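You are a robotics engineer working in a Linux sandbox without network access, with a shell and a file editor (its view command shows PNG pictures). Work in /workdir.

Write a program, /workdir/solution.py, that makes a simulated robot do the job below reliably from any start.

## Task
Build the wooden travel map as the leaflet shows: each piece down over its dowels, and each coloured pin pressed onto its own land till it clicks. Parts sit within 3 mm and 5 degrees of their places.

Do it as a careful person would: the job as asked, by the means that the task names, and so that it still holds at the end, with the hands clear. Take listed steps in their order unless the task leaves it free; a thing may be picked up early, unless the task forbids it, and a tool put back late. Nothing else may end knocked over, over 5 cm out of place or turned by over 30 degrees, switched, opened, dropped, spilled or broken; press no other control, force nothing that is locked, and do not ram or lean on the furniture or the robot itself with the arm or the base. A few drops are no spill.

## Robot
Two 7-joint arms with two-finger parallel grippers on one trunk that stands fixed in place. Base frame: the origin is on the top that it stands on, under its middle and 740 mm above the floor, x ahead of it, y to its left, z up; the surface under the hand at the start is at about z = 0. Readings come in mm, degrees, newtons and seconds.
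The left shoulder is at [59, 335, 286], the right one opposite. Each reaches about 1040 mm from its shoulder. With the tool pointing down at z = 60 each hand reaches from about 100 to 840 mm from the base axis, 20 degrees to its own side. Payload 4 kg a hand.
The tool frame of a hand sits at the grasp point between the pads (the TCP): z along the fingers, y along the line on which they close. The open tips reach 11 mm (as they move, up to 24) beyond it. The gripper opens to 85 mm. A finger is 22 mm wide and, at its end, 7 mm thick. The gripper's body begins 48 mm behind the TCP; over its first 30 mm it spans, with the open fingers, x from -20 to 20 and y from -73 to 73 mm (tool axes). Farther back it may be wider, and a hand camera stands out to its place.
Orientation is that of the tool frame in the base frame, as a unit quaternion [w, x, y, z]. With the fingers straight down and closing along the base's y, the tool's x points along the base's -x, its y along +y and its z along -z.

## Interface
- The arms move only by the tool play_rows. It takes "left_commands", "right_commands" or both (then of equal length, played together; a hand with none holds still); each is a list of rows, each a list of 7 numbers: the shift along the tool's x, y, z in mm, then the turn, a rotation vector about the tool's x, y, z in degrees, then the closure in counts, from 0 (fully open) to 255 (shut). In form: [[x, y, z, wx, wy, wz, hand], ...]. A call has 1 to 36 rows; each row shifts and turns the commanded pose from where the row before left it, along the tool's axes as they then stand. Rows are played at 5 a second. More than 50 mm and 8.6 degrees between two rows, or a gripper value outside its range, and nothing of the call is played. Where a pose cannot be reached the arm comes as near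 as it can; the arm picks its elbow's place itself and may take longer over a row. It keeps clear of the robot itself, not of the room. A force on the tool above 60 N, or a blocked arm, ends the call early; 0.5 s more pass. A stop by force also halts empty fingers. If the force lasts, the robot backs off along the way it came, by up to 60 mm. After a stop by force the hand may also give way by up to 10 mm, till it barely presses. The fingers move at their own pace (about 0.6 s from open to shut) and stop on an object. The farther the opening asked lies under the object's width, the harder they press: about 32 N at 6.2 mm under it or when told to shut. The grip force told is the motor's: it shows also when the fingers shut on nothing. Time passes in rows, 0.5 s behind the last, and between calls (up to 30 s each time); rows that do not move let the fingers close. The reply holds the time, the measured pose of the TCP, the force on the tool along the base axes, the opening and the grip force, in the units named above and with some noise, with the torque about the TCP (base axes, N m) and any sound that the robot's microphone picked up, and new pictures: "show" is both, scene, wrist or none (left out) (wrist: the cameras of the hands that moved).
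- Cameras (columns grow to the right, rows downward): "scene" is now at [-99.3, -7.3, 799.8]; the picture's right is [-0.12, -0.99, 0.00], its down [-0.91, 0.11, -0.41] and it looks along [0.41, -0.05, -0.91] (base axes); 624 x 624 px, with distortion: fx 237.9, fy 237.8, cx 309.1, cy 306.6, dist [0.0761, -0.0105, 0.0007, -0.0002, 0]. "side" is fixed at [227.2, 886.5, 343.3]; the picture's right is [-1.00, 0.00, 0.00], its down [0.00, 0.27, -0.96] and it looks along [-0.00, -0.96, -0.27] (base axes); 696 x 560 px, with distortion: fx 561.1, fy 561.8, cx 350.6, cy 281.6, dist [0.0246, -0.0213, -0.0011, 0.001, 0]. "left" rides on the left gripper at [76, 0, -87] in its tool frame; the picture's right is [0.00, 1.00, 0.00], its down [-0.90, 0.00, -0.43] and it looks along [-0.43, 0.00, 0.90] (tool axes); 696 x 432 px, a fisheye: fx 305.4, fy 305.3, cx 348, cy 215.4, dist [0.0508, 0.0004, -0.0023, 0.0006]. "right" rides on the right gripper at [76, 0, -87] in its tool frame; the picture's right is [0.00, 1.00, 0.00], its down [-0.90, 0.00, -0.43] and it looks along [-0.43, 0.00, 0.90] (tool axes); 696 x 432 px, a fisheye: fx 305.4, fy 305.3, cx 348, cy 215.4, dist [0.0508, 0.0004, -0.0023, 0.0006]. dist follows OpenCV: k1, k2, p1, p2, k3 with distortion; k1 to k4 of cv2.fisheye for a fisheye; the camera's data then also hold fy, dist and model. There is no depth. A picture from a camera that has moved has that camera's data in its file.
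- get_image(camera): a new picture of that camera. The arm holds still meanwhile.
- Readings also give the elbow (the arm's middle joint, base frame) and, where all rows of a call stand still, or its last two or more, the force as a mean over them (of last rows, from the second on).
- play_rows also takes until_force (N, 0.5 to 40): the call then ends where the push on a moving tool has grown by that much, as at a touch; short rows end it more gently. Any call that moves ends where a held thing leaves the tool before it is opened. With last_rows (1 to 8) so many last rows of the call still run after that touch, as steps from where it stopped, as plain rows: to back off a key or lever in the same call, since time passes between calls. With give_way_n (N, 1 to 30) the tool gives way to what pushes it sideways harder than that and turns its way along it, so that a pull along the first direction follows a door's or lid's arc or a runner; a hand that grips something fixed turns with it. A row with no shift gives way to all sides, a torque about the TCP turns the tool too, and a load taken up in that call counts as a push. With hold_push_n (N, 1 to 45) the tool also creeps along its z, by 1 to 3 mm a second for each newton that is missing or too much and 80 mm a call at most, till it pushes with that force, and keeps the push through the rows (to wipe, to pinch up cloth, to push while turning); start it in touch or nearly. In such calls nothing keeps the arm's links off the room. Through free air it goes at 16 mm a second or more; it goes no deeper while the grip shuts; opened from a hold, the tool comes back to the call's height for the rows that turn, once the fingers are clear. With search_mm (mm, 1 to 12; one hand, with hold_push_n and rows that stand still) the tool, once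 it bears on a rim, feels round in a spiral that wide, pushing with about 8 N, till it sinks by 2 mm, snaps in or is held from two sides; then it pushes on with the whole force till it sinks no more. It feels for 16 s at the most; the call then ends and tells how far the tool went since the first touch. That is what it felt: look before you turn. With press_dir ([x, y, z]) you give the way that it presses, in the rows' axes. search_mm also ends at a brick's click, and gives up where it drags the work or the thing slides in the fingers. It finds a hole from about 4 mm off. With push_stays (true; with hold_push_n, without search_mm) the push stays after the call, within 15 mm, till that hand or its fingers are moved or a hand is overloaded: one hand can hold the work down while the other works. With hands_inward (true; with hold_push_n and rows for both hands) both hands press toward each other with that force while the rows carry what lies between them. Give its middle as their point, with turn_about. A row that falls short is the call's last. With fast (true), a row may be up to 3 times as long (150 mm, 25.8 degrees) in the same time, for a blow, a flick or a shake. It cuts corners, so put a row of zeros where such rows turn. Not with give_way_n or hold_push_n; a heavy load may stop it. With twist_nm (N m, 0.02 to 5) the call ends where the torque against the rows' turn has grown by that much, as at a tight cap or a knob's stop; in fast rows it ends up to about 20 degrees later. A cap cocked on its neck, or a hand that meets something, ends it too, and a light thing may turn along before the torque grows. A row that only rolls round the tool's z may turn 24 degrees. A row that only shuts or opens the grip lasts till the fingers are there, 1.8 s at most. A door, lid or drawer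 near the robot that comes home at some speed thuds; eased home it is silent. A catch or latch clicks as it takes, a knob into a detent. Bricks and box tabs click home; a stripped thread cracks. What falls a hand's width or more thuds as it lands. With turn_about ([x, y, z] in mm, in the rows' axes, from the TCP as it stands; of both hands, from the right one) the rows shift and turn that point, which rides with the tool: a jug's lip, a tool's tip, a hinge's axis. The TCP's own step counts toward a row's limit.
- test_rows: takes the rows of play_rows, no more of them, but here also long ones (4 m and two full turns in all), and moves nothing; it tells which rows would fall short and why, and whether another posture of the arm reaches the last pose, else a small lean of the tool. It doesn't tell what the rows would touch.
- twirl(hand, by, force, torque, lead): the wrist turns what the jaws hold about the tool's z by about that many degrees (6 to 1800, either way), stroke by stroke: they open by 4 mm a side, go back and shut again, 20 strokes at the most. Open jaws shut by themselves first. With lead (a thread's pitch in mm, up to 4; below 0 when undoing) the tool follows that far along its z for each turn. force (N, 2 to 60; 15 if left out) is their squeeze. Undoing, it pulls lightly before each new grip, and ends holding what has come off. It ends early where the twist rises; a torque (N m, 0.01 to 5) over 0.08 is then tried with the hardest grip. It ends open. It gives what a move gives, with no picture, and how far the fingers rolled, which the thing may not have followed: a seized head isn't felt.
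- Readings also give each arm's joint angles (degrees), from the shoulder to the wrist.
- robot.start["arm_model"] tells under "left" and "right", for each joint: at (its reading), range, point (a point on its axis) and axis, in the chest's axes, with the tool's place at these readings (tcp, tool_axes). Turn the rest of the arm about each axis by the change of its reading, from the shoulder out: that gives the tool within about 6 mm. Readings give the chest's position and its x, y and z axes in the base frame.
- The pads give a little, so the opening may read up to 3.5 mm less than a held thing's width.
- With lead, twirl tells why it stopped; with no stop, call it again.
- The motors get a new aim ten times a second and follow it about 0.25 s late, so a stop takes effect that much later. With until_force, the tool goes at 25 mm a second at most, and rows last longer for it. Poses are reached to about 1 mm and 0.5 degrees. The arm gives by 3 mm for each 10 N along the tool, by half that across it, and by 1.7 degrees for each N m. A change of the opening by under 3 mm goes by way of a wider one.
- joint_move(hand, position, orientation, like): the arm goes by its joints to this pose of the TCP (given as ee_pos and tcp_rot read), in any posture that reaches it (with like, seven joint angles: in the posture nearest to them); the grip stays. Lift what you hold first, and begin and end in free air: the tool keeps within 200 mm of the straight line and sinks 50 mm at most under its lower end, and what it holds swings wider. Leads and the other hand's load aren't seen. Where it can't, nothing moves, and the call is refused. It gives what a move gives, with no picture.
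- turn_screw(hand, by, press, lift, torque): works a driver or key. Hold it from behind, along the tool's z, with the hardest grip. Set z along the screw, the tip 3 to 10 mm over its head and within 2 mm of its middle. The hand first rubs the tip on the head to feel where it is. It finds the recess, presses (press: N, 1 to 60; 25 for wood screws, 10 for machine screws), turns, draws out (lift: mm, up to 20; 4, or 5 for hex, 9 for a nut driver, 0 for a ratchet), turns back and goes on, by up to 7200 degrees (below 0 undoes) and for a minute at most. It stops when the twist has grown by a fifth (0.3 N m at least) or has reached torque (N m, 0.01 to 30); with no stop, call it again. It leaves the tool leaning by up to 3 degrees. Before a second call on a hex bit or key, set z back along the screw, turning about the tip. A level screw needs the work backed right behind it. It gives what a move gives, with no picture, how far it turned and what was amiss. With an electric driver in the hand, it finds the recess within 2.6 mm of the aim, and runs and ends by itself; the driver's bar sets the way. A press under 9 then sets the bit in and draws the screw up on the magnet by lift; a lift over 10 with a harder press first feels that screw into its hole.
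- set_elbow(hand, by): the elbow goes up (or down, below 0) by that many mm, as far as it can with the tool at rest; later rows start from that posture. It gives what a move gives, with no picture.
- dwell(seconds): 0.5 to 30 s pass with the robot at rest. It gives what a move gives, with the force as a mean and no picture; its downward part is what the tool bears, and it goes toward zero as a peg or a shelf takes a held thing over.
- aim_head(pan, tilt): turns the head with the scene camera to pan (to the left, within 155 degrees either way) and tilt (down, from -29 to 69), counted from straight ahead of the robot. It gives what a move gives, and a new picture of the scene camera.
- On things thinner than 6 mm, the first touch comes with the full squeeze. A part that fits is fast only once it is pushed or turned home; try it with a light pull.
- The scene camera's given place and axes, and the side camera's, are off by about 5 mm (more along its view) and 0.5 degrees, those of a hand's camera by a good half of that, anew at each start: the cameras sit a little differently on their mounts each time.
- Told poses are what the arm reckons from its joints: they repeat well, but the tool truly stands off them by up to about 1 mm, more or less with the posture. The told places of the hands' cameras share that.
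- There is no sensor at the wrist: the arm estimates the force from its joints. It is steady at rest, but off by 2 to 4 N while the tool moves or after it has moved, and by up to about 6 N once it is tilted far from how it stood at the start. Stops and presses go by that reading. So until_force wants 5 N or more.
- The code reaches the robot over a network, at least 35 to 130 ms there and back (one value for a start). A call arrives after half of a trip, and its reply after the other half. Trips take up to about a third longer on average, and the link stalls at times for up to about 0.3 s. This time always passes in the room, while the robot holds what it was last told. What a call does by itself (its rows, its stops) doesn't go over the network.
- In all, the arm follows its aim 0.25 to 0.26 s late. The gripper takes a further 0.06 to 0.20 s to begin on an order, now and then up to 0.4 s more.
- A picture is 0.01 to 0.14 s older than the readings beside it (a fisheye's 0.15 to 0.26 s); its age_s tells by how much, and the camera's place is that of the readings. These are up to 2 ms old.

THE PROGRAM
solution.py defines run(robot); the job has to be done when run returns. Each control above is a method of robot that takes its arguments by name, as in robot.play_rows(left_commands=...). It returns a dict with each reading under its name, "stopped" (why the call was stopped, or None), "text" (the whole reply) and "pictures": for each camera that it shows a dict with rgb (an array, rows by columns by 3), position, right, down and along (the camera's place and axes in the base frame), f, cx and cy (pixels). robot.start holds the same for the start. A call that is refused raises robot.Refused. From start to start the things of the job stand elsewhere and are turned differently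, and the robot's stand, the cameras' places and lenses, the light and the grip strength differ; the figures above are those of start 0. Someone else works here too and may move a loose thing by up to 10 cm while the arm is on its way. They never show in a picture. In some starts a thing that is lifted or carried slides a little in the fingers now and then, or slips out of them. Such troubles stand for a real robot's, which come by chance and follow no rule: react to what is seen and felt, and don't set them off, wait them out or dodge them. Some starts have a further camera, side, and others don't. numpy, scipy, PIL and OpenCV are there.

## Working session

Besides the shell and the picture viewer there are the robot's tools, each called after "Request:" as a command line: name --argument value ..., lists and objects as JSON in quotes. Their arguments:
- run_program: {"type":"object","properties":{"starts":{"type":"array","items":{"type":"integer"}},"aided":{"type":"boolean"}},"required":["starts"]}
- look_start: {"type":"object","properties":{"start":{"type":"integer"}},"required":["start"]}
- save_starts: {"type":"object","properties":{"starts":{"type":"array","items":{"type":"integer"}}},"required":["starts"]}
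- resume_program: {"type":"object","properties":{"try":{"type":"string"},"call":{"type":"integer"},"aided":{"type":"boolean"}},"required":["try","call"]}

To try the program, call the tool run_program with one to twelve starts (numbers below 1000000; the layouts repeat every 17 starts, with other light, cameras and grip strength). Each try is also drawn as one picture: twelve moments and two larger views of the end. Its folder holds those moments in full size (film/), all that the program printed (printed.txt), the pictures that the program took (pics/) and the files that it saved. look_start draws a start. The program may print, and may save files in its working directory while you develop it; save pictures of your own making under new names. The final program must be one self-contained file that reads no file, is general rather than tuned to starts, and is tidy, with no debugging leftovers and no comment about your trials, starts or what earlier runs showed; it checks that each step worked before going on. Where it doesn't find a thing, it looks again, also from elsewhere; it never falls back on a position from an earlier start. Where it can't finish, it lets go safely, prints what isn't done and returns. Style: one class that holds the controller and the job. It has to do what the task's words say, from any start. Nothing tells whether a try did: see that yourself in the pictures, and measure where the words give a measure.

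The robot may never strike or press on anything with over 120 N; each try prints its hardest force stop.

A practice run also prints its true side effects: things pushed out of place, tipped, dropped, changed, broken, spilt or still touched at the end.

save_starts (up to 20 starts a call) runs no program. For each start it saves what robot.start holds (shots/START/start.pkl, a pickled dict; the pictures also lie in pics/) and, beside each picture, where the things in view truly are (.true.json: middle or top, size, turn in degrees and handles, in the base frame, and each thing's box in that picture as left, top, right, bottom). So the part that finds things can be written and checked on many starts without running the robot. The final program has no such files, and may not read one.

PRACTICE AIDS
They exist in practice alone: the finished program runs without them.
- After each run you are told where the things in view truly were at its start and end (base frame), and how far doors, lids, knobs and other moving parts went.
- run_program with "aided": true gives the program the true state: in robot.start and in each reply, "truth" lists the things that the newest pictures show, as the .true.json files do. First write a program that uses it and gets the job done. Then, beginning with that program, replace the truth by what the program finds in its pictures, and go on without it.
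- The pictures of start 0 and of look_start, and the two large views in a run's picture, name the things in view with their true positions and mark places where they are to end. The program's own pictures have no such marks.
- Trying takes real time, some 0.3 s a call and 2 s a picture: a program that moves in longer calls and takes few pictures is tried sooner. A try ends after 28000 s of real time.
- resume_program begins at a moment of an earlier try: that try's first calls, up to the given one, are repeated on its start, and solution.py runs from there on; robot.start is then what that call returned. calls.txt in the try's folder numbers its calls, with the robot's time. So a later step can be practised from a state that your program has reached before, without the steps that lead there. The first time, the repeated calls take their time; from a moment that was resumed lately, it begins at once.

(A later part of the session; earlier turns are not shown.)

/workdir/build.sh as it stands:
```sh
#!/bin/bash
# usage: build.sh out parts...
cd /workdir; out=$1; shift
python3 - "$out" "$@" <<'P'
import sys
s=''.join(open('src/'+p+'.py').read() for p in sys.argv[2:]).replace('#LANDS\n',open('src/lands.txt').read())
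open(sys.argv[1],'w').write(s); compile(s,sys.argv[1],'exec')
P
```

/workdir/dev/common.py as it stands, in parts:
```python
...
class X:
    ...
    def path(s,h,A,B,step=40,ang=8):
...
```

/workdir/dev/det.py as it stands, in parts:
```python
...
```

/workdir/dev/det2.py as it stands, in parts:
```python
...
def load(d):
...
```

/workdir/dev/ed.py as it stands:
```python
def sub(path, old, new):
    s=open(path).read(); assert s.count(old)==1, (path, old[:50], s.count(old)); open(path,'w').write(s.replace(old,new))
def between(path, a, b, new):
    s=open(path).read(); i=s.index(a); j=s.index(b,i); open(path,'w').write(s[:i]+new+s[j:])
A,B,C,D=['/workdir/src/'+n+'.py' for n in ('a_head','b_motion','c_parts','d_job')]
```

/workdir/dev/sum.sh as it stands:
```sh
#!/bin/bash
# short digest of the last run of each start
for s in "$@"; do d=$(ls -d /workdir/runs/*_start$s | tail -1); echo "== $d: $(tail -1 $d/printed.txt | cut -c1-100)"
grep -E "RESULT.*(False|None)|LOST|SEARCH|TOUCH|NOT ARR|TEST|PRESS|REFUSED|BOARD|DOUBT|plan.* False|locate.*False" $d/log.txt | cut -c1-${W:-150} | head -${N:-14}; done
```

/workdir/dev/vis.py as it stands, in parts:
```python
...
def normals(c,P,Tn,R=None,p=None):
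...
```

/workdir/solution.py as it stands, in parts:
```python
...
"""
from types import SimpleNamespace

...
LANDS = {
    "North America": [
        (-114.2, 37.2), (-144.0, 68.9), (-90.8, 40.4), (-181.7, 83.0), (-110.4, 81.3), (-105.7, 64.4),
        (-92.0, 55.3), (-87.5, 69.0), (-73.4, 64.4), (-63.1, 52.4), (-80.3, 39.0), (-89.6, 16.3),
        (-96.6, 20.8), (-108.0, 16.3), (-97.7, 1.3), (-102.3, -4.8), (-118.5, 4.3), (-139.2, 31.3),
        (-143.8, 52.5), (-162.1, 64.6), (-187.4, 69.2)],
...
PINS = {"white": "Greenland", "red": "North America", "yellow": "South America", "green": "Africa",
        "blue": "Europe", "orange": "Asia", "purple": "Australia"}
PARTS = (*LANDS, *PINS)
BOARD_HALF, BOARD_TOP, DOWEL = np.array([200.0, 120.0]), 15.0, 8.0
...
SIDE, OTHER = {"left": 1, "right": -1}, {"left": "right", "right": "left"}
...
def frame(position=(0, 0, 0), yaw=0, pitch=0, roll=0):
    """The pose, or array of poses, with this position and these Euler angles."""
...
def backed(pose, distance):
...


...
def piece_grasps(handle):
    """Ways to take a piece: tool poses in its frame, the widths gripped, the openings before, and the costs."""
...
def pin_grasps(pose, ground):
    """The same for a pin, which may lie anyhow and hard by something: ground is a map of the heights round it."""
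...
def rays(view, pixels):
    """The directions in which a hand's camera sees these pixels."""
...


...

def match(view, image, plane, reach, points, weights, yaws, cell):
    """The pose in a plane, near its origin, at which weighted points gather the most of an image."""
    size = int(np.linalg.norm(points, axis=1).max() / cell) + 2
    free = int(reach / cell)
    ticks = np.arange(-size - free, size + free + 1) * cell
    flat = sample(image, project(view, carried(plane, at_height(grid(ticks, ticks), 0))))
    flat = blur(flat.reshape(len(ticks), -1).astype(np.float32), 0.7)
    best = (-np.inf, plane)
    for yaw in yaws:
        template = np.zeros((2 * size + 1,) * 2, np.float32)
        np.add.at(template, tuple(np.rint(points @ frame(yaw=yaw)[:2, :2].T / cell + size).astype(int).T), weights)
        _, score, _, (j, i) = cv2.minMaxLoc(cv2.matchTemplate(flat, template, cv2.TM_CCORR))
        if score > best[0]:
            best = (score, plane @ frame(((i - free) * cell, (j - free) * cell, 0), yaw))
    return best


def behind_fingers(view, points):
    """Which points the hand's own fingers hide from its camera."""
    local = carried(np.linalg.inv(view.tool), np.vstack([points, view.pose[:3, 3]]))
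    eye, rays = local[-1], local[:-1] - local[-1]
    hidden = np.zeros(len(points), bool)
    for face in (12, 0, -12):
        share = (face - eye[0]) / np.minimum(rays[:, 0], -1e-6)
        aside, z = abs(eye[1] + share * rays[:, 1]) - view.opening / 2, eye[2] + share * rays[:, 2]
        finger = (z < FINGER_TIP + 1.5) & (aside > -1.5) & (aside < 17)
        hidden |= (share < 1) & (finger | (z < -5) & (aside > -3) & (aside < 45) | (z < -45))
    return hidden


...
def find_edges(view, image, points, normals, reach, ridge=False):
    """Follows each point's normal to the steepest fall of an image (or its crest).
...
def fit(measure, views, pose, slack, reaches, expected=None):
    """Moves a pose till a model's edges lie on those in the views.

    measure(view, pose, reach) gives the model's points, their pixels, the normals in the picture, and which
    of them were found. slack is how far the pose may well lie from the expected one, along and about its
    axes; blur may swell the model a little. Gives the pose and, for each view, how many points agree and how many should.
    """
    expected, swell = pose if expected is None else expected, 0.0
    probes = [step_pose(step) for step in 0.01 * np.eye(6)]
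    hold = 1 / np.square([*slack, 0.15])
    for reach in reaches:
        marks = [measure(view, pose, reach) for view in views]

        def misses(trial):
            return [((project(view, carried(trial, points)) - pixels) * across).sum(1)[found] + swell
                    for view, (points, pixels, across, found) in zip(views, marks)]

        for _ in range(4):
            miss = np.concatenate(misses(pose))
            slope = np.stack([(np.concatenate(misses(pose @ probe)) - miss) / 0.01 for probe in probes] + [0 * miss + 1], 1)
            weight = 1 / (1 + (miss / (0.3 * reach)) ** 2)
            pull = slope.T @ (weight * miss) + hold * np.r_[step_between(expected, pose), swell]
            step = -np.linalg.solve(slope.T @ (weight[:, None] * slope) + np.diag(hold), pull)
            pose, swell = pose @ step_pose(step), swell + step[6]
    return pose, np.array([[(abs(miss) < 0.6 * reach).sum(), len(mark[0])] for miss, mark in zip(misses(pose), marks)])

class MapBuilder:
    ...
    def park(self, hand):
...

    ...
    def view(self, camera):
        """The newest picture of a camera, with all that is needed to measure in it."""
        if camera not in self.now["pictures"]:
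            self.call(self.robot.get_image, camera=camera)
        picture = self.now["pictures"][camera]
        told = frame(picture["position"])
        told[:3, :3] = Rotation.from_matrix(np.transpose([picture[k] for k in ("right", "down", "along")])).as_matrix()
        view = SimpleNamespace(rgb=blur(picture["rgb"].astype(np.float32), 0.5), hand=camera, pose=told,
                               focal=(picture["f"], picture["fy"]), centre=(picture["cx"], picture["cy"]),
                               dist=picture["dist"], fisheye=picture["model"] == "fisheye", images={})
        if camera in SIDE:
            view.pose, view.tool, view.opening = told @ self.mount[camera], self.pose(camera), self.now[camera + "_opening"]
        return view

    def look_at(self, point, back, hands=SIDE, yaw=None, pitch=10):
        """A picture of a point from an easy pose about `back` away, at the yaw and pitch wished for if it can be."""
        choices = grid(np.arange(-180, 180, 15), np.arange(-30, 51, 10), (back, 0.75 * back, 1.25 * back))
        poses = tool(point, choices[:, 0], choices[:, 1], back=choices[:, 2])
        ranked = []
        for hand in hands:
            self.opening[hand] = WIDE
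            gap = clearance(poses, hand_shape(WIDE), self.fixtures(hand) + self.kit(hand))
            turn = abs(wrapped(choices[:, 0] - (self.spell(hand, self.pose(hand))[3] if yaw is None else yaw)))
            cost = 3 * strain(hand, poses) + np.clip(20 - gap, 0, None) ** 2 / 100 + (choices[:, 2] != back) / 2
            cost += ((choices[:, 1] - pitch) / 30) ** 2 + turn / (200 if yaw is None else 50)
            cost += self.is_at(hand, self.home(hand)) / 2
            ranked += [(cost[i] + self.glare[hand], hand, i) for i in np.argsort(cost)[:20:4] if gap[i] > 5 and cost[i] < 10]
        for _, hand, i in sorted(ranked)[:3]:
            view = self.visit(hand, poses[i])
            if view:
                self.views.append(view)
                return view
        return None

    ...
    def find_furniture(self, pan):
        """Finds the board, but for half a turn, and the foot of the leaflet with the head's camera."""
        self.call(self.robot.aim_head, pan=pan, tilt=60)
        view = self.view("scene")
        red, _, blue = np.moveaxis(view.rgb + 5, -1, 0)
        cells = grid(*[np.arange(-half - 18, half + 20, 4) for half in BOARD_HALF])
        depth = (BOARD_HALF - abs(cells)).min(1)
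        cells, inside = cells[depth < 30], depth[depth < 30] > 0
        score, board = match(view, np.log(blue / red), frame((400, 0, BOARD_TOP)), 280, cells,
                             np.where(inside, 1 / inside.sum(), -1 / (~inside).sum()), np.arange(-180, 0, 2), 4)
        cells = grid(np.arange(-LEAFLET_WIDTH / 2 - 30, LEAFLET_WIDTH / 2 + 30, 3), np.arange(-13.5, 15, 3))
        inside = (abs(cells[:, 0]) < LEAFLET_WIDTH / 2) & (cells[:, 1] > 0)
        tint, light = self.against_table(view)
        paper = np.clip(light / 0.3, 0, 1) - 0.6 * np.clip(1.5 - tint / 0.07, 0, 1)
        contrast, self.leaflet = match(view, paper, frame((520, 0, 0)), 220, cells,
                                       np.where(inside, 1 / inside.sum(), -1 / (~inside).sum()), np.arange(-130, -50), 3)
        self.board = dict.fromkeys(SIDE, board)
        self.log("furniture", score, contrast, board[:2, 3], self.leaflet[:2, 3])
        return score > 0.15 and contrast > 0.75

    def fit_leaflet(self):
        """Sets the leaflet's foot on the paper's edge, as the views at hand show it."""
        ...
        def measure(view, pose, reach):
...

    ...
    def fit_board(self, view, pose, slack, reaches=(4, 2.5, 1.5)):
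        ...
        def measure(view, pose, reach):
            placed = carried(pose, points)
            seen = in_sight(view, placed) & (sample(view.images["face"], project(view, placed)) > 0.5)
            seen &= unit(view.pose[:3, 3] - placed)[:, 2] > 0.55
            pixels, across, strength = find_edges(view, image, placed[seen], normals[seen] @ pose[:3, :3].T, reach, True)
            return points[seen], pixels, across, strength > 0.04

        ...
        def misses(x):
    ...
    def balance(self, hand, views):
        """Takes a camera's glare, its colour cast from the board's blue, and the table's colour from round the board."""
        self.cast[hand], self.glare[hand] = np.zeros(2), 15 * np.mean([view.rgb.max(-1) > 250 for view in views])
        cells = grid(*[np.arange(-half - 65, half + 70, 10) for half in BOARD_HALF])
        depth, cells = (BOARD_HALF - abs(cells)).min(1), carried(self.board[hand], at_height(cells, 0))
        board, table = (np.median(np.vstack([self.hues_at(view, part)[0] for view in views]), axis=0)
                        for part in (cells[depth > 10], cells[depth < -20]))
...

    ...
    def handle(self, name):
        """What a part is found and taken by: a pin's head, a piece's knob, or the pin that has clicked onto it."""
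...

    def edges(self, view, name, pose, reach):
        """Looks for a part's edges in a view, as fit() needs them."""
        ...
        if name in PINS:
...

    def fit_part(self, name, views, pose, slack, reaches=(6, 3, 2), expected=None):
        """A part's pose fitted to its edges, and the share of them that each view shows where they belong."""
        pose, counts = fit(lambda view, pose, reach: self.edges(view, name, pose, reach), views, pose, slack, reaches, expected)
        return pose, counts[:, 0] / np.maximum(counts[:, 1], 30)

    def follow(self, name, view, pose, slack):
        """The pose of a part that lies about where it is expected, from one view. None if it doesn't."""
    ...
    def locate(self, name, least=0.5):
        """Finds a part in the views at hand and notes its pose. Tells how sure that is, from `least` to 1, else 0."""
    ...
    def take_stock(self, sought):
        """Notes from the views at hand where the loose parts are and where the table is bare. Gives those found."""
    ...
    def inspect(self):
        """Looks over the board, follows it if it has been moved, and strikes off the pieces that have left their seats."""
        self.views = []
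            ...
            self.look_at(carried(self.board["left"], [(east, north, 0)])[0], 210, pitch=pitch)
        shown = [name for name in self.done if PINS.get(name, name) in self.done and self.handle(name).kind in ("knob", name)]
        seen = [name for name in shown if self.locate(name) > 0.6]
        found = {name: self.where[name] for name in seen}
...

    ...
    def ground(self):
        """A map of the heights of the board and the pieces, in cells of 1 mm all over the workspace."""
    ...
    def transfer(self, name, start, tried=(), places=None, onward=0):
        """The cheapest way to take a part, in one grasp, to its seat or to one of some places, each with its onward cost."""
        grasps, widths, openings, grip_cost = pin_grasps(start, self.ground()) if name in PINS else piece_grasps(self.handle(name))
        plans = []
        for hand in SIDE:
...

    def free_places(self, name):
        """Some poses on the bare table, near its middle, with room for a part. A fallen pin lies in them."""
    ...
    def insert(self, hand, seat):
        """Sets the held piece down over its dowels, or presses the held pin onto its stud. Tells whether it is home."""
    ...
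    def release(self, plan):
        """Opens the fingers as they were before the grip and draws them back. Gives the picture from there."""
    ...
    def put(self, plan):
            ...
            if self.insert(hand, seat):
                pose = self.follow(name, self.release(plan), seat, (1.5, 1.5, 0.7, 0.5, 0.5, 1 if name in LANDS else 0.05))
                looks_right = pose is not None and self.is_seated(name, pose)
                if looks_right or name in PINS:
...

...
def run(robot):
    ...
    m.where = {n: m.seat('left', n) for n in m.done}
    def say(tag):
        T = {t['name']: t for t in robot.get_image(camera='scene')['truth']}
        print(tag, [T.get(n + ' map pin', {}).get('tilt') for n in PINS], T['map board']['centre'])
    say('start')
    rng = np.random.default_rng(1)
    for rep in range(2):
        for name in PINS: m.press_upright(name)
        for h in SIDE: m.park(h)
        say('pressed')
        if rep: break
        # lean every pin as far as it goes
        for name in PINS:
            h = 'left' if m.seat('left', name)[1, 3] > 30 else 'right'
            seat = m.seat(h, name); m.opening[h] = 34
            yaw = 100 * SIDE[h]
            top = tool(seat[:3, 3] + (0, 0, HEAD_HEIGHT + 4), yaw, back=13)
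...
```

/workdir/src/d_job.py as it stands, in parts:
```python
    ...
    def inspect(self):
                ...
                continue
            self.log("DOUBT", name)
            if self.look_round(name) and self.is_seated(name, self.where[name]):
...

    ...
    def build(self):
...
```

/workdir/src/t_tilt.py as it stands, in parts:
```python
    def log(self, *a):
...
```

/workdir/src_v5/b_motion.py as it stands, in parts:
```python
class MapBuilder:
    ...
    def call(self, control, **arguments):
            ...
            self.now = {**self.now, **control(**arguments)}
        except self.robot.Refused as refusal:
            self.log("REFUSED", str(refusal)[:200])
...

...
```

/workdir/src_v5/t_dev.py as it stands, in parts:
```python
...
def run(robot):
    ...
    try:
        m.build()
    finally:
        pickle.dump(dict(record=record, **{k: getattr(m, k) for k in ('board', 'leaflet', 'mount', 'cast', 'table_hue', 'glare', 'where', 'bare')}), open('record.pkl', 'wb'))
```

Request:
resume_program --try "runs/017_start40" --call 552 --aided true

```text
start 40: the program ran to its end; ended at 1464 s after 137 calls; force stops 0; side effects: none; picture: runs/023_start40/film.png
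truly, at the start (base frame, mm): map board middle [390.0, 60.0, 12.0], turned -82.0 degrees; north america piece middle [32.0, -148.0, 15.0], turned -32.0 degrees; south america piece middle [244.0, -243.0, 15.0], turned -143.0 degrees; greenland piece middle [479.0, -388.0, 15.0], turned -152.0 degrees; europe piece middle [117.0, 235.0, 15.0], turned -80.0 degrees; africa piece middle [221.0, 456.0, 15.0], turned -1.0 degrees; asia piece middle [453.0, 363.0, 15.0], turned -19.0 degrees; australia piece middle [237.0, -373.0, 15.0], turned -95.0 degrees; compass rose middle [612.0, -204.0, 11.0], turned -77.0 degrees; red map pin middle [14.0, 239.0, 14.0], turned 28.0 degrees; yellow map pin middle [144.0, 64.0, 14.0], turned 74.0 degrees; white map pin middle [145.0, -32.0, 14.0], turned 115.0 degrees; blue map pin middle [192.0, 294.0, 14.0], turned -8.0 degrees; green map pin middle [78.0, 101.0, 14.0], turned 136.0 degrees; orange map pin middle [302.0, 322.0, 14.0], turned -154.0 degrees; purple map pin middle [144.0, 9.0, 14.0], turned 111.0 degrees
truly, at the end (base frame, mm): map board middle [390.0, 60.0, 12.0], turned -82.0 degrees; north america piece middle [413.0, 188.0, 30.0], turned -82.0 degrees; south america piece middle [326.0, 117.0, 30.0], turned -82.0 degrees; greenland piece middle [466.0, 117.0, 30.0], turned -82.0 degrees; europe piece middle [451.0, 42.0, 30.0], turned -82.0 degrees; africa piece middle [369.0, 36.0, 30.0], turned -82.0 degrees; asia piece middle [443.0, -47.0, 30.0], turned -82.0 degrees; australia piece middle [351.0, -103.0, 30.0], turned -83.0 degrees; compass rose middle [318.0, 196.0, 26.0], turned -83.0 degrees; red map pin middle [413.0, 177.0, 50.0], turned -36.0 degrees; yellow map pin middle [341.0, 115.0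, 50.0], turned 167.0 degrees; white map pin middle [466.0, 114.0, 50.0], turned -90.0 degrees; blue map pin middle [452.0, 35.0, 50.0], turned -62.0 degrees; green map pin middle [384.0, 32.0, 50.0], turned 31.0 degrees; orange map pin middle [448.0, -46.0, 50.0], turned 88.0 degrees; purple map pin middle [352.0, -103.0, 50.0], turned 114.0 degrees
start [2, 4, 2, 3, 2, 3, 2] [390.0, 60.0, 12.0]
 1236 UPRIGHT white left 1.05 0.0 [ 0.2  -0.78 -0.18 -0.    0.   -0.  ]
 1242 lower 0.52 False False [-1.4 -0.6 14.2] [ 0.7 -0.8]
 1246 UPRIGHT red left 0.04 0.0 [ 0.79 -1.96 -0.1   0.    0.01  0.  ]
 1252 lower 0.98 True False [-0.3 -0.7  1.6] [ 1.2 -0.4]
 1256 UPRIGHT yellow left 0.04 0.0 [ 0.16  0.51  0.46 -0.   -0.   -0.  ]
 1262 lower 0.1 True False [-1.6 -0.6  2.4] [ 0.4 -1.1]
 1265 UPRIGHT green left 0.04 0.0 [-2.04 -1.39 -0.12 -0.   -0.    0.  ]
 1272 lower 0.36 True False [-0.1 -1.7  1. ] [-0.4 -1.2]
 1275 UPRIGHT blue left 0.04 0.0 [-1.08 -0.18 -0.42 -0.    0.    0.  ]
 1281 lower 0.71 True False [0.2 0.6 1. ] [ 0.7 -0.5]
 1284 UPRIGHT orange left 0.04 0.0 [ 0.05  0.44 -0.01  0.    0.    0.  ]
 1290 lower -0.03 False False [-2.6  1.2 13.2] [ 0.6 -0.6]
 1294 UPRIGHT purple left 0.03 0.0 [ 0.29  0.41 -0.22 -0.    0.    0.  ]
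 1300 lower -0.15 False False [-2.4  2.7 11.6] [ 0.7 -0.9]
pressed [0, 2, 1, 1, 1, 2, 0] [390.0, 60.0, 12.0]
leant [1, 2, 1, 0, 2, 1, 0] [390.0, 60.0, 12.0]
 1393 UPRIGHT white left 1.05 0.0 [-0.02 -1.14 -0.14 -0.01  0.   -0.  ]
 1399 lower 0.78 True False [-3.2 -1.9  2.3] [ 0.7 -0.7]
 1402 UPRIGHT red left 0.04 0.0 [ 0.97  0.14 -0.52 -0.    0.   -0.  ]
 1409 lower 1.11 True False [ 1.7 -0.1  2.7] [ 0.6 -0.1]
 1412 UPRIGHT yellow left 0.04 0.0 [-1.03  1.22  0.45  0.   -0.    0.  ]
 1418 lower -0.08 True False [ 0.5 -0.9  2.3] [ 0.4 -0.8]
 1422 UPRIGHT green left 0.04 0.0 [-1.34 -0.3  -0.26 -0.   -0.   -0.  ]
 1428 lower 0.6 True False [0.  0.7 1.9] [ 0.7 -0.4]
 1431 UPRIGHT blue left 0.04 0.0 [-0.95 -0.56 -0.29 -0.    0.    0.  ]
 1437 lower 0.59 False False [-4.   2.4 12. ] [ 0.6 -0.7]
 1441 UPRIGHT orange left 0.04 0.0 [-0.13 -0.77  0.11  0.    0.    0.  ]
 1447 lower -0.06 False False [-0.4  1.2 12.9] [ 0.5 -0.3]
 1452 UPRIGHT purple left 0.04 0.0 [ 0.86  0.55 -0.24 -0.    0.    0.  ]
 1457 lower -0.23 False False [-0.6  0.  11.7] [ 0.9 -0.8]
pressed [0, 1, 0, 0, 1, 1, 0] [390.0, 60.0, 12.0]
```

```bash
cd /workdir; cat > src/z_run.py <<'E'


def run(robot):
    MapBuilder(robot).build()
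E
cat > final.sh <<'E'
#!/bin/bash
# the final program: the same source without its log statements
cd /workdir; ./build.sh tmp/final.py a_head b_motion c_parts d_job z_run
python3 - <<'P'
import re, ast
s = open('tmp/final.py').read()
s = ''.join(l for l in s.splitlines(True) if not l.lstrip().startswith('self.log('))
s = s.replace(' as refusal:', ':')
tree = ast.parse(s); assert 'self.log' not in s
open('tmp/final.py', 'w').write(s)
for i, l in enumerate(s.splitlines(), 1):
    if len(l) > 120: print(i, len(l), l.strip()[:70])
names = [n.id for n in ast.walk(tree) if isinstance(n, ast.Name) and isinstance(n.ctx, ast.Load)] + [n.attr for n in ast.walk(tree) if isinstance(n, ast.Attribute) and isinstance(n.ctx, ast.Load)]
for n in ast.walk(tree):
    if isinstance(n, ast.FunctionDef):
        if n.name not in names: print('unused function', n.name)
        loads = {x.id for x in ast.walk(n) if isinstance(x, ast.Name) and isinstance(x.ctx, ast.Load)}
        for x in {x.id for x in ast.walk(n) if isinstance(x, ast.Name) and isinstance(x.ctx, ast.Store)} | {a.arg for a in n.args.args}:
            if x not in loads and x not in ('_', 'self'): print('unused in', n.name, x)
    elif isinstance(n, ast.Name) and n.id.isupper() and n.id not in names: print('unused', n.id)
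print(len(s.splitlines()), 'lines')
P
E
chmod +x final.sh; ./final.sh; python3 -m pyflakes --version; python3 -m pycodestyle --version
```

```text
408 122 axes; blur may swell the model a little. Gives the pose and, for each 
422 124 slope = np.stack([(np.concatenate(misses(pose @ probe)) - miss) / 0.01
604 124 view.pose, view.tool, view.opening = told @ self.mount[camera], self.p
619 125 ranked += [(cost[i] + self.glare[hand], hand, i) for i in np.argsort(c
652 121 np.where(inside, 1 / inside.sum(), -1 / (~inside).sum()), np.arange(-1
700 121 pixels, across, strength = find_edges(view, image, placed[seen], norma
742 121 """Takes a camera's glare, its colour cast from the board's blue, and 
878 128 pose, counts = fit(lambda view, pose, reach: self.edges(view, name, po
990 123 """Looks over the board, follows it if it has been moved, and strikes 
994 126 shown = [name for name in self.done if PINS.get(name, name) in self.do
1047 125 """The cheapest way to take a part, in one grasp, to its seat or to on
1048 131 grasps, widths, openings, grip_cost = pin_grasps(start, self.ground())
1254 123 pose = self.follow(name, self.release(plan), seat, (1.5, 1.5, 0.7, 0.5
unused function run
unused function __init__
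1376 lines
python3.13: No module named pyflakes
python3.13: No module named pycodestyle
```

```bash
cd /workdir/dev; python3 - <<'E'
from ed import *
sub(A,'''    measure(view, pose, reach) gives the model's points, their pixels, the normals in the picture, and which
    of them were found. slack is how far the pose may well lie from the expected one, along and about its
    axes; blur may swell the model a little. Gives the pose and, for each view, how many points agree and how many should.
''','''    measure(view, pose, reach) gives the model's points, their pixels, the normals in the picture, and which
    of them were found. slack is how far the pose may well lie from the expected one, along and about its
    axes; blur may swell the model a little. Gives the pose and, for each view, how many points agree and how
    many should.
''')
sub(A,'''            slope = np.stack([(np.concatenate(misses(pose @ probe)) - miss) / 0.01 for probe in probes] + [0 * miss + 1], 1)
''','''            slopes = [(np.concatenate(misses(pose @ probe)) - miss) / 0.01 for probe in probes]
            slope = np.stack([*slopes, np.ones(len(miss))], 1)
''')
sub(A,'''    eye, rays = local[-1], local[:-1] - local[-1]
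''','''    eye, sights = local[-1], local[:-1] - local[-1]
''')
sub(A,'''        share = (face - eye[0]) / np.minimum(rays[:, 0], -1e-6)
        aside, z = abs(eye[1] + share * rays[:, 1]) - view.opening / 2, eye[2] + share * rays[:, 2]
''','''        share = (face - eye[0]) / np.minimum(sights[:, 0], -1e-6)
        aside, z = abs(eye[1] + share * sights[:, 1]) - view.opening / 2, eye[2] + share * sights[:, 2]
''')
sub(B,'''            view.pose, view.tool, view.opening = told @ self.mount[camera], self.pose(camera), self.now[camera + "_opening"]
''','''            view.pose = told @ self.mount[camera]
            view.tool, view.opening = self.pose(camera), self.now[camera + "_opening"]
''')
sub(B,'''            ranked += [(cost[i] + self.glare[hand], hand, i) for i in np.argsort(cost)[:20:4] if gap[i] > 5 and cost[i] < 10]
''','''            few = np.argsort(cost)[:20:4]
            ranked += [(cost[i] + self.glare[hand], hand, i) for i in few if gap[i] > 5 and cost[i] < 10]
''')
sub(B,'''        score, board = match(view, np.log(blue / red), frame((400, 0, BOARD_TOP)), 280, cells,
                             np.where(inside, 1 / inside.sum(), -1 / (~inside).sum()), np.arange(-180, 0, 2), 4)
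''','''        score, board = match(view, np.log(blue / red), frame((400, 0, BOARD_TOP)), 280, cells, balanced(inside),
                             np.arange(-180, 0, 2), 4)
''')
sub(B,'''        contrast, self.leaflet = match(view, paper, frame((520, 0, 0)), 220, cells,
                                       np.where(inside, 1 / inside.sum(), -1 / (~inside).sum()), np.arange(-130, -50), 3)
''','''        contrast, self.leaflet = match(view, paper, frame((520, 0, 0)), 220, cells, balanced(inside),
                                       np.arange(-130, -50), 3)
''')
sub(A,'''def match(view, image''','''def balanced(inside):
    """Weights that give the mean over some points less the mean over the others."""
    return np.where(inside, 1 / inside.sum(), -1 / (~inside).sum())


def match(view, image''')
sub(B,'''            pixels, across, strength = find_edges(view, image, placed[seen], normals[seen] @ pose[:3, :3].T, reach, True)
''','''            outward = normals[seen] @ pose[:3, :3].T
            pixels, across, strength = find_edges(view, image, placed[seen], outward, reach, ridge=True)
''')
sub(B,'''"""Takes a camera's glare, its colour cast from the board's blue, and the table's colour from round the board."""''',
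      '''"""Takes a camera's glare, its colour cast from the board's blue, and the colour of the table round it."""''')
sub(C,'''        pose, counts = fit(lambda view, pose, reach: self.edges(view, name, pose, reach), views, pose, slack, reaches, expected)
''','''        pose, counts = fit(partial(self.edges, name), views, pose, slack, reaches, expected)
''')
sub(C,"def edges(self, view, name, pose, reach):","def edges(self, name, view, pose, reach):")
sub(A,"from types import SimpleNamespace","from functools import partial\nfrom types import SimpleNamespace")
sub(D,'''"""Looks over the board, follows it if it has been moved, and strikes off the pieces that have left their seats."""''',
      '''"""Looks over the board, follows it if it has moved, and strikes off the pieces that are off their seats."""''')
sub(D,'''        shown = [name for name in self.done if PINS.get(name, name) in self.done and self.handle(name).kind in ("knob", name)]
''','''        shown = [name for name in self.done
                 if PINS.get(name, name) in self.done and self.handle(name).kind in ("knob", name)]
''')
sub(D,'''        """The cheapest way to take a part, in one grasp, to its seat or to one of some places, each with its onward cost."""
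        grasps, widths, openings, grip_cost = pin_grasps(start, self.ground()) if name in PINS else piece_grasps(self.handle(name))
''','''        """The cheapest way to take a part, in one grasp, to its seat or to one of some places with onward costs."""
        ways = pin_grasps(start, self.ground()) if name in PINS else piece_grasps(self.handle(name))
        grasps, widths, openings, grip_cost = ways
''')
sub(D,'''                pose = self.follow(name, self.release(plan), seat, (1.5, 1.5, 0.7, 0.5, 0.5, 1 if name in LANDS else 0.05))
''','''                slack = (1.5, 1.5, 0.7, 0.5, 0.5, 1 if name in LANDS else 0.05)
                pose = self.follow(name, self.release(plan), seat, slack)
''')
E
grep -n "\.edges(" *.py ../src/*.py; cd ..; ./final.sh; ./build.sh solution.py a_head b_motion c_parts d_job t_dev
cat > tmp/edge_cases.py <<'E'
import sys; sys.path.insert(0,'/workdir/dev')
from det2 import *
m=load('/workdir/runs/017_start35'); m.log=lambda *a:None
for n in PARTS: m.locate(n)
v=m.views[0]
# nothing in sight
far=frame((-500,0,0))
print(m.follow('red',v,far,(2,2,1,.05,.05,.05)), m.follow('Asia',v,far,(2,2,1,.05,.05,.05)), m.fit_board(v,frame((-900,0,15)),(2,2,1,1,1,1)))
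m.bare[:]=False
print(m.free_places('red').shape, m.free_places('Asia').shape)
m.where['red']=backed(frame((200,200,9.5),20,83),21); print(m.free_places('red').shape)
for p in (0,30,83,120,180):
    print(p, m.transfer('red', frame((200,200,28),20,p)).cost, m.transfer('Asia', frame((200,200,28),20,p)).cost, m.transfer('red', frame((900,700,28),20,p)).cost)
m.views=[]; print(m.locate('red'), m.locate('Asia'), m.take_stock(['red']))
m.fit_leaflet() if 0 else 0
E
cat dev/det2.py; python3 tmp/edge_cases.py
```

```text
inhand.py:17:    pts,px,ac,ok=r.m.edges(v,f['name'],tight,2); res=((px-project(v,carried(tight,pts)))*ac).sum(1)
unused function run
unused function __init__
1390 lines
import sys; sys.path.insert(0,'/workdir/dev')
from rec import *
import det
def load(d):
    if os.path.exists(d+'/survey.pkl'):
        m,S=det.setup(d); m.views=S['views']; return m
    R=Run(d); m=R.m; t=min(f['time'] for f in R.follows)-1
    m.views=[R.view(*k) for k,r in R.views.items() if r['time']<t]; m.where={}; return m
if __name__=='__main__':
  for d in sys.argv[1:]:
    s=int(d.split('start')[1]); m=load(d); T=truth_poses(s); L=[]; m.log=lambda *a:L.append(a); t=time.time()
    m.fit_leaflet(); print(d,len(m.views),L[-1][1][[1,5]],L[-1][2],end=' ')
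    for n in [*LANDS,*PINS]:
        L.clear(); ok=m.locate(n)
        if ok:
            e=step_between(T[n],m.where[n]); 
            if T[n][2,2]<.5: e=np.r_[carried(m.where[n],[(0,0,14)])[0]-carried(T[n],[(0,0,14)])[0],m.where[n][:3,2]]
            if L[-1][2]<.8 or abs(e[:3]).max()>2.8: print('\n  %-14s'%n,round(L[-1][2],2),e.round(1),[(int(a[2]),round(np.sort(a[3])[-3:].mean(),2).item()) for a in L[:-1]][:4],end='')
        else: print('\n  ',n,'MISSING',T[n][:3,3].round(),end='')
    print('\n  %.0f s'%(time.time()-t))
None None None
(0, 4, 4) (0, 4, 4)
(0, 4, 4)
0 0.002496978606099729 0.5524813564559825 115.96253519430607
30 0.7030179317524637 1.1851754811364967 247.4359727570541
83 7.796869470789446 7.7518071899343575 357.6320350775238
120 216.55141916722957 110.61051135363776 502.5458053214156
180 271.53175526104945 161.9019005730235 376.3170623746778
0 0 []
```

```bash
cd /workdir; python3 - <<'E'
import sys; sys.path.insert(0,'dev')
from ed import *
p='/workdir/src/t_dev.py'
sub(p,'''    try:
        m.build()
''','''    def say(tag):
        if 'truth' in robot.start:
            T = {t['name']: t for t in robot.get_image(camera='scene')['truth']}
            print(tag, [T.get(n + ' map pin', {}).get('tilt') for n in PINS], [t['tilt'] for n, t in T.items() if 'pin' not in n])
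    press0 = m.press_upright
    def press(name):
        if name == 'white':
            for h in SIDE: m.park(h)
            say('tilts before')
        press0(name)
    m.press_upright = press
    try:
        m.build()
        say('tilts at the end')
''')
E
./build.sh solution.py a_head b_motion c_parts d_job t_dev; for s in 200 201 202 203 204 205; do echo -n "$s:$((s%17)) "; done
```

```text
200:13 201:14 202:15 203:16 204:0 205:1 
```

Request:
run_program --starts '[200,201,202,203,204,206]' --aided true

```text
start 200: the program ran to its end; ended at 702 s after 355 calls; force stops 0; side effects: none; picture: runs/024_start200/film.png
truly, at the start (base frame, mm): map board middle [360.0, 54.0, 12.0], turned -89.0 degrees; north america piece middle [361.0, -331.0, 15.0], turned -82.0 degrees; south america piece middle [618.0, -177.0, 15.0], turned 161.0 degrees; greenland piece middle [263.0, -225.0, 15.0], turned 89.0 degrees; europe piece middle [174.0, 305.0, 15.0], turned -33.0 degrees; africa piece middle [205.0, 537.0, 15.0], turned 71.0 degrees; asia piece middle [396.0, 453.0, 15.0], turned 65.0 degrees; australia piece middle [244.0, -340.0, 15.0], turned -2.0 degrees; compass rose middle [578.0, -370.0, 11.0], turned -73.0 degrees; red map pin middle [183.0, 163.0, 20.0], turned -162.0 degrees; yellow map pin middle [143.0, 58.0, 14.0], turned 161.0 degrees; white map pin middle [129.0, 140.0, 14.0], turned 169.0 degrees; blue map pin middle [142.0, -65.0, 14.0], turned 105.0 degrees; green map pin middle [146.0, 3.0, 14.0], turned 160.0 degrees; orange map pin middle [136.0, -251.0, 14.0], turned -31.0 degrees; purple map pin middle [70.0, 75.0, 14.0], turned -139.0 degrees
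truly, at the end (base frame, mm): map board middle [360.0, 54.0, 12.0], turned -89.0 degrees; north america piece middle [398.0, 179.0, 30.0], turned -89.0 degrees; south america piece middle [303.0, 118.0, 30.0], turned -89.0 degrees; greenland piece middle [444.0, 103.0, 30.0], turned -91.0 degrees; europe piece middle [418.0, 28.0, 30.0], turned -89.0 degrees; africa piece middle [336.0, 32.0, 30.0], turned -89.0 degrees; asia piece middle [402.0, -60.0, 30.0], turned -89.0 degrees; australia piece middle [303.0, -101.0, 30.0], turned -89.0 degrees; compass rose middle [306.0, 198.0, 26.0], turned -90.0 degrees; red map pin middle [397.0, 168.0, 50.0], turned -163.0 degrees; yellow map pin middle [317.0, 115.0, 50.0], turned 158.0 degrees; white map pin middle [444.0, 101.0, 50.0], turned 168.0 degrees; blue map pin middle [419.0, 22.0, 50.0], turned 109.0 degrees; green map pin middle [350.0, 26.0, 50.0], turned 158.0 degrees; orange map pin middle [407.0, -58.0, 50.0], turned -33.0 degrees; purple map pin middle [303.0, -101.0, 50.0], turned -136.0 degrees
tilts before [0, 2, 1, 1, 1, 1, 1] [0, 0, 0, 0, 0, 0, 0, 0, 0]
The map is built.
tilts at the end [1, 0, 0, 1, 1, 0, 1] [0, 0, 0, 0, 0, 0, 0, 0, 0]

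start 201: the program ran to its end; ended at 953 s after 461 calls; force stops 0; side effects: none; picture: runs/024_start201/film.png
truly, at the start (base frame, mm): map board middle [376.0, 151.0, 12.0], turned -90.0 degrees; north america piece middle [57.0, -183.0, 15.0], turned -97.0 degrees; south america piece middle [551.0, -261.0, 15.0], turned -6.0 degrees; greenland piece middle [455.0, -371.0, 15.0], turned 68.0 degrees; europe piece middle [167.0, 417.0, 15.0], turned -76.0 degrees; africa piece middle [322.0, 537.0, 15.0], turned 21.0 degrees; asia piece middle [499.0, 562.0, 15.0], turned -113.0 degrees; australia piece middle [184.0, -191.0, 15.0], turned -178.0 degrees; compass rose middle [396.0, -109.0, 11.0], turned -69.0 degrees; red map pin middle [306.0, -113.0, 14.0], turned 116.0 degrees; yellow map pin middle [89.0, 222.0, 14.0], turned 44.0 degrees; white map pin middle [83.0, 8.0, 14.0], turned 4.0 degrees; blue map pin middle [129.0, 138.0, 14.0], turned -124.0 degrees; green map pin middle [454.0, 388.0, 14.0], turned 40.0 degrees; orange map pin middle [409.0, 390.0, 14.0], turned -42.0 degrees; purple map pin middle [227.0, -116.0, 14.0], turned -42.0 degrees
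truly, at the end (base frame, mm): map board middle [373.0, 147.0, 12.0], turned -91.0 degrees; north america piece middle [415.0, 272.0, 30.0], turned -91.0 degrees; south america piece middle [317.0, 212.0, 30.0], turned -91.0 degrees; greenland piece middle [459.0, 194.0, 30.0], turned -91.0 degrees; europe piece middle [431.0, 119.0, 30.0], turned -91.0 degrees; africa piece middle [349.0, 127.0, 30.0], turned -91.0 degrees; asia piece middle [412.0, 33.0, 30.0], turned -91.0 degrees; australia piece middle [312.0, -8.0, 30.0], turned -91.0 degrees; compass rose middle [322.0, 293.0, 26.0], turned -90.0 degrees; red map pin middle [413.0, 261.0, 50.0], turned -14.0 degrees; yellow map pin middle [331.0, 209.0, 50.0], turned 45.0 degrees; white map pin middle [459.0, 191.0, 50.0], turned 13.0 degrees; blue map pin middle [431.0, 112.0, 50.0], turned -123.0 degrees; green map pin middle [362.0, 120.0, 50.0], turned 39.0 degrees; orange map pin middle [418.0, 34.0, 50.0], turned -43.0 degrees; purple map pin middle [312.0, -8.0, 50.0], turned -43.0 degrees
tilts before [0, 1, 1, 0, 2, 1, 1] [0, 0, 0, 0, 0, 0, 0, 0, 0]
The map is built.
tilts at the end [0, 1, 1, 0, 1, 0, 0] [0, 0, 0, 0, 0, 0, 0, 0, 0]

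start 202: the program ran to its end; ended at 708 s after 353 calls; force stops 0; side effects: none; picture: runs/024_start202/film.png
truly, at the start (base frame, mm): map board middle [424.0, -101.0, 12.0], turned -91.0 degrees; north america piece middle [260.0, -456.0, 15.0], turned -59.0 degrees; south america piece middle [427.0, -417.0, 15.0], turned -77.0 degrees; greenland piece middle [374.0, -512.0, 15.0], turned 102.0 degrees; europe piece middle [144.0, -110.0, 15.0], turned 124.0 degrees; africa piece middle [307.0, 245.0, 15.0], turned 9.0 degrees; asia piece middle [545.0, 201.0, 15.0], turned -81.0 degrees; australia piece middle [591.0, -560.0, 15.0], turned 40.0 degrees; compass rose middle [556.0, -465.0, 11.0], turned -37.0 degrees; red map pin middle [165.0, 128.0, 14.0], turned 79.0 degrees; yellow map pin middle [176.0, -261.0, 14.0], turned -16.0 degrees; white map pin middle [415.0, 134.0, 14.0], turned -64.0 degrees; blue map pin middle [162.0, -4.0, 14.0], turned -169.0 degrees; green map pin middle [210.0, 218.0, 14.0], turned 100.0 degrees; orange map pin middle [172.0, 77.0, 14.0], turned 21.0 degrees; purple map pin middle [245.0, -315.0, 14.0], turned 89.0 degrees
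truly, at the end (base frame, mm): map board middle [424.0, -101.0, 12.0], turned -91.0 degrees; north america piece middle [465.0, 24.0, 30.0], turned -91.0 degrees; south america piece middle [370.0, -36.0, 30.0], turned -90.0 degrees; greenland piece middle [508.0, -56.0, 30.0], turned -91.0 degrees; europe piece middle [482.0, -129.0, 30.0], turned -91.0 degrees; africa piece middle [400.0, -122.0, 30.0], turned -91.0 degrees; asia piece middle [462.0, -214.0, 30.0], turned -91.0 degrees; australia piece middle [360.0, -255.0, 30.0], turned -91.0 degrees; compass rose middle [374.0, 46.0, 26.0], turned -91.0 degrees; red map pin middle [464.0, 12.0, 50.0], turned 77.0 degrees; yellow map pin middle [384.0, -39.0, 50.0], turned -16.0 degrees; white map pin middle [508.0, -58.0, 50.0], turned -63.0 degrees; blue map pin middle [482.0, -136.0, 50.0], turned -165.0 degrees; green map pin middle [414.0, -129.0, 50.0], turned 102.0 degrees; orange map pin middle [467.0, -213.0, 50.0], turned 25.0 degrees; purple map pin middle [360.0, -255.0, 50.0], turned 89.0 degrees
tilts before [1, 1, 0, 4, 1, 2, 1] [0, 0, 0, 0, 0, 0, 0, 0, 0]
The map is built.
tilts at the end [0, 0, 0, 3, 0, 1, 0] [0, 0, 0, 0, 0, 0, 0, 0, 0]

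start 203: the program ran to its end; ended at 642 s after 347 calls; force stops 0; side effects: none; picture: runs/024_start203/film.png
truly, at the start (base frame, mm): map board middle [425.0, 0.0, 12.0], turned -90.0 degrees; north america piece middle [200.0, -247.0, 15.0], turned -123.0 degrees; south america piece middle [670.0, -319.0, 15.0], turned 50.0 degrees; greenland piece middle [366.0, -349.0, 15.0], turned -160.0 degrees; europe piece middle [139.0, 217.0, 15.0], turned 72.0 degrees; africa piece middle [382.0, 494.0, 15.0], turned -63.0 degrees; asia piece middle [519.0, 293.0, 15.0], turned 9.0 degrees; australia piece middle [539.0, -344.0, 15.0], turned -32.0 degrees; compass rose middle [539.0, -252.0, 11.0], turned -85.0 degrees; red map pin middle [258.0, 172.0, 20.0], turned 175.0 degrees; yellow map pin middle [154.0, 40.0, 14.0], turned 3.0 degrees; white map pin middle [216.0, 74.0, 20.0], turned 27.0 degrees; blue map pin middle [153.0, -5.0, 14.0], turned -169.0 degrees; green map pin middle [219.0, 271.0, 14.0], turned 136.0 degrees; orange map pin middle [570.0, -34.0, 14.0], turned 85.0 degrees; purple map pin middle [108.0, 35.0, 14.0], turned -71.0 degrees
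truly, at the end (base frame, mm): map board middle [425.0, 0.0, 12.0], turned -90.0 degrees; north america piece middle [464.0, 125.0, 30.0], turned -90.0 degrees; south america piece middle [369.0, 65.0, 30.0], turned -90.0 degrees; greenland piece middle [509.0, 47.0, 30.0], turned -90.0 degrees; europe piece middle [484.0, -27.0, 30.0], turned -90.0 degrees; africa piece middle [402.0, -21.0, 30.0], turned -90.0 degrees; asia piece middle [465.0, -114.0, 30.0], turned -90.0 degrees; australia piece middle [366.0, -156.0, 30.0], turned -90.0 degrees; compass rose middle [372.0, 145.0, 26.0], turned -91.0 degrees; red map pin middle [463.0, 114.0, 50.0], turned 179.0 degrees; yellow map pin middle [384.0, 62.0, 50.0], turned 8.0 degrees; white map pin middle [509.0, 44.0, 50.0], turned 28.0 degrees; blue map pin middle [484.0, -34.0, 50.0], turned -165.0 degrees; green map pin middle [415.0, -28.0, 50.0], turned 135.0 degrees; orange map pin middle [470.0, -113.0, 50.0], turned 86.0 degrees; purple map pin middle [366.0, -156.0, 50.0], turned -101.0 degrees
tilts before [1, 1, 0, 0, 2, 2, 1] [0, 0, 0, 0, 0, 0, 0, 0, 0]
The map is built.
tilts at the end [0, 0, 0, 0, 0, 2, 0] [0, 0, 0, 0, 0, 0, 0, 0, 0]

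start 204: the program ran to its end; ended at 708 s after 358 calls; force stops 0; side effects: none; picture: runs/024_start204/film.png
truly, at the start (base frame, mm): map board middle [422.0, -15.0, 12.0], turned -90.0 degrees; north america piece middle [248.0, -421.0, 15.0], turned -60.0 degrees; south america piece middle [399.0, -281.0, 15.0], turned -71.0 degrees; greenland piece middle [184.0, -238.0, 15.0], turned -93.0 degrees; europe piece middle [124.0, -62.0, 15.0], turned 37.0 degrees; africa piece middle [315.0, 326.0, 15.0], turned 77.0 degrees; asia piece middle [466.0, 324.0, 15.0], turned -97.0 degrees; australia piece middle [432.0, -404.0, 15.0], turned -79.0 degrees; compass rose middle [615.0, -319.0, 11.0], turned -87.0 degrees; red map pin middle [168.0, 233.0, 14.0], turned 0.0 degrees; yellow map pin middle [312.0, -271.0, 14.0], turned -6.0 degrees; white map pin middle [206.0, 281.0, 14.0], turned 135.0 degrees; blue map pin middle [246.0, 1.0, 20.0], turned 119.0 degrees; green map pin middle [231.0, 135.0, 14.0], turned -55.0 degrees; orange map pin middle [284.0, -315.0, 14.0], turned -4.0 degrees; purple map pin middle [271.0, -186.0, 20.0], turned -79.0 degrees
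truly, at the end (base frame, mm): map board middle [422.0, -14.0, 12.0], turned -90.0 degrees; north america piece middle [460.0, 111.0, 30.0], turned -89.0 degrees; south america piece middle [365.0, 50.0, 30.0], turned -90.0 degrees; greenland piece middle [505.0, 33.0, 30.0], turned -89.0 degrees; europe piece middle [479.0, -40.0, 30.0], turned -90.0 degrees; africa piece middle [398.0, -37.0, 30.0], turned -90.0 degrees; asia piece middle [462.0, -128.0, 30.0], turned -90.0 degrees; australia piece middle [364.0, -170.0, 30.0], turned -89.0 degrees; compass rose middle [368.0, 131.0, 26.0], turned -89.0 degrees; red map pin middle [459.0, 99.0, 50.0], turned 4.0 degrees; yellow map pin middle [379.0, 46.0, 50.0], turned -8.0 degrees; white map pin middle [505.0, 30.0, 50.0], turned 138.0 degrees; blue map pin middle [480.0, -46.0, 50.0], turned 116.0 degrees; green map pin middle [412.0, -43.0, 50.0], turned -55.0 degrees; orange map pin middle [468.0, -127.0, 50.0], turned -1.0 degrees; purple map pin middle [364.0, -170.0, 50.0], turned -82.0 degrees
tilts before [2, 2, 0, 0, 0, 1, 0] [0, 0, 0, 0, 0, 0, 0, 0, 0]
The map is built.
tilts at the end [1, 0, 0, 0, 0, 1, 0] [0, 0, 0, 0, 0, 0, 0, 0, 0]

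start 206: the program ran to its end; ended at 691 s after 350 calls; force stops 0; side effects: none; picture: runs/024_start206/film.png
truly, at the start (base frame, mm): map board middle [413.0, 8.0, 12.0], turned -88.0 degrees; north america piece middle [76.0, -205.0, 15.0], turned -98.0 degrees; south america piece middle [349.0, -251.0, 15.0], turned -92.0 degrees; greenland piece middle [333.0, -347.0, 15.0], turned 52.0 degrees; europe piece middle [296.0, 316.0, 15.0], turned 168.0 degrees; africa piece middle [214.0, 427.0, 15.0], turned 50.0 degrees; asia piece middle [493.0, 351.0, 15.0], turned 62.0 degrees; australia piece middle [526.0, -418.0, 15.0], turned -164.0 degrees; compass rose middle [466.0, -314.0, 11.0], turned -130.0 degrees; red map pin middle [571.0, -21.0, 14.0], turned -58.0 degrees; yellow map pin middle [132.0, 13.0, 14.0], turned -140.0 degrees; white map pin middle [192.0, -10.0, 14.0], turned -136.0 degrees; blue map pin middle [108.0, 112.0, 14.0], turned 172.0 degrees; green map pin middle [113.0, -46.0, 14.0], turned 153.0 degrees; orange map pin middle [191.0, -52.0, 14.0], turned -73.0 degrees; purple map pin middle [415.0, -490.0, 14.0], turned -42.0 degrees
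truly, at the end (base frame, mm): map board middle [413.0, 8.0, 12.0], turned -88.0 degrees; north america piece middle [446.0, 135.0, 30.0], turned -88.0 degrees; south america piece middle [353.0, 70.0, 30.0], turned -89.0 degrees; greenland piece middle [495.0, 59.0, 30.0], turned -88.0 degrees; europe piece middle [471.0, -16.0, 30.0], turned -88.0 degrees; africa piece middle [390.0, -15.0, 30.0], turned -87.0 degrees; asia piece middle [457.0, -104.0, 30.0], turned -87.0 degrees; australia piece middle [358.0, -149.0, 30.0], turned -88.0 degrees; compass rose middle [354.0, 151.0, 26.0], turned -88.0 degrees; red map pin middle [445.0, 123.0, 50.0], turned -61.0 degrees; yellow map pin middle [367.0, 67.0, 50.0], turned -142.0 degrees; white map pin middle [496.0, 56.0, 50.0], turned -133.0 degrees; blue map pin middle [472.0, -23.0, 50.0], turned 176.0 degrees; green map pin middle [404.0, -20.0, 50.0], turned 151.0 degrees; orange map pin middle [462.0, -103.0, 50.0], turned -76.0 degrees; purple map pin middle [358.0, -149.0, 50.0], turned -37.0 degrees
tilts before [2, 1, 1, 2, 1, 1, 2] [0, 0, 0, 0, 0, 0, 0, 0, 0]
The map is built.
tilts at the end [1, 0, 0, 1, 1, 0, 0] [0, 0, 0, 0, 0, 0, 0, 0, 0]
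```

```bash
cd /workdir; N=30 dev/sum.sh 200 201 202 203 204 206; grep -A1 "UPRIGHT green" runs/024_start202/log.txt; grep -A9 "plan green" runs/024_start202/log.txt | cut -c1-170
```

```text
== /workdir/runs/024_start200: tilts at the end [1, 0, 0, 1, 1, 0, 1] [0, 0, 0, 0, 0, 0, 0, 0, 0]
  693 BOARD [360.27  54.2   14.99] 15
== /workdir/runs/024_start201: tilts at the end [0, 1, 1, 0, 1, 0, 0] [0, 0, 0, 0, 0, 0, 0, 0, 0]
  222 LOST Europe stopped in row 7 (right hand): the held thing left the tool; the commanded pose is now the measured one [236.7 332.6 127.1]
  222 NOT ARRIVED Europe stopped in row 7 (right hand): the held thing left the tool; the commanded pose is now the measured one
  222 RESULT Europe False 221.8
  294 RESULT Asia False 294.2
  408 SEARCH [ 0.08 -4.61  2.52] False
  471 SEARCH [-4.91 -0.47  1.17] False
  474 RESULT Australia False 474.4
  535 LOST white stopped in row 11 (right hand): the held thing left the tool; the commanded pose is now the measured one [296.6 101.  120.4]
  535 NOT ARRIVED white stopped in row 11 (right hand): the held thing left the tool; the commanded pose is now the measured one
  535 RESULT white False 535.4
  561 plan white right 10.47 False 44.69 [ 237.26  162.65   25.94 -180.      0.      0.  ] [ 449.34 -118.28   25.1  -182.93   -0.01   -0.02]
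  655 LOST red stopped in row 9 (left hand): the held thing left the tool; the commanded pose is now the measured one [345.7  30.4 123.1]
  655 NOT ARRIVED red stopped in row 9 (left hand): the held thing left the tool; the commanded pose is now the measured one
  655 RESULT red False 654.6
  946 BOARD [373.85 147.25  14.88] 15
== /workdir/runs/024_start202: tilts at the end [0, 0, 0, 3, 0, 1, 0] [0, 0, 0, 0, 0, 0, 0, 0, 0]
  235 RESULT Asia False 235.4
  700 BOARD [ 423.22 -100.35   15.13] 15
== /workdir/runs/024_start203: tilts at the end [0, 0, 0, 0, 0, 2, 0] [0, 0, 0, 0, 0, 0, 0, 0, 0]
  635 BOARD [425.64   0.13  15.18] 15
== /workdir/runs/024_start204: tilts at the end [1, 0, 0, 0, 0, 1, 0] [0, 0, 0, 0, 0, 0, 0, 0, 0]
  235 SEARCH [-0.85  2.37  2.  ] False
  699 BOARD [421.56 -13.97  15.26] 15
== /workdir/runs/024_start206: tilts at the end [1, 0, 0, 1, 1, 0, 0] [0, 0, 0, 0, 0, 0, 0, 0, 0]
  683 BOARD [412.57   7.89  15.22] 15
  641 UPRIGHT green left 0.01 0.0 [-1.14  0.88 -0.17 -0.   -0.   -0.  ]
  647 lower 0.44 False True [-1.8  0.7 10.8] [ 0.5 -1.3]
  480 plan green right 0.01 True 33.99 [210.24 218.66  33.05 -53.34   0.     0.  ] [ 412.52 -128.06   70.05  -51.27    0.05   -0.08]
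  493 follow green 0.99 [-1.32 -0.95  0.38 -0.    0.    0.  ] 0.99
  496 align [ 0.48  0.29 -0.83 -0.05 -0.1  -0.05]
  498 grip green 18.4 [ 0.46  0.16  0.57 -0.05 -0.1  -0.05]
  505 follow green 0.89 [-0.41 -0.58 -0.03 -2.77  0.43  0.  ] 0.97
  505 follow Africa 0.95 [ 0.69  0.73  0.77  0.11 -0.    0.2 ] 0.93
  505 seat green [-0.    0.    0.77] [  2.31   1.45 -33.83   2.86  -0.4    0.01]
  507 align [ 0.4  -0.37 -0.49  0.32 -0.25 -0.06]
  510 lower -1.7 False True [-4.5 -2.1 12.6] [0.2 0.4]
  514 follow green 0.99 [ 0.19  0.78 -0.08 -0.04  0.45  0.  ] 0.96
```

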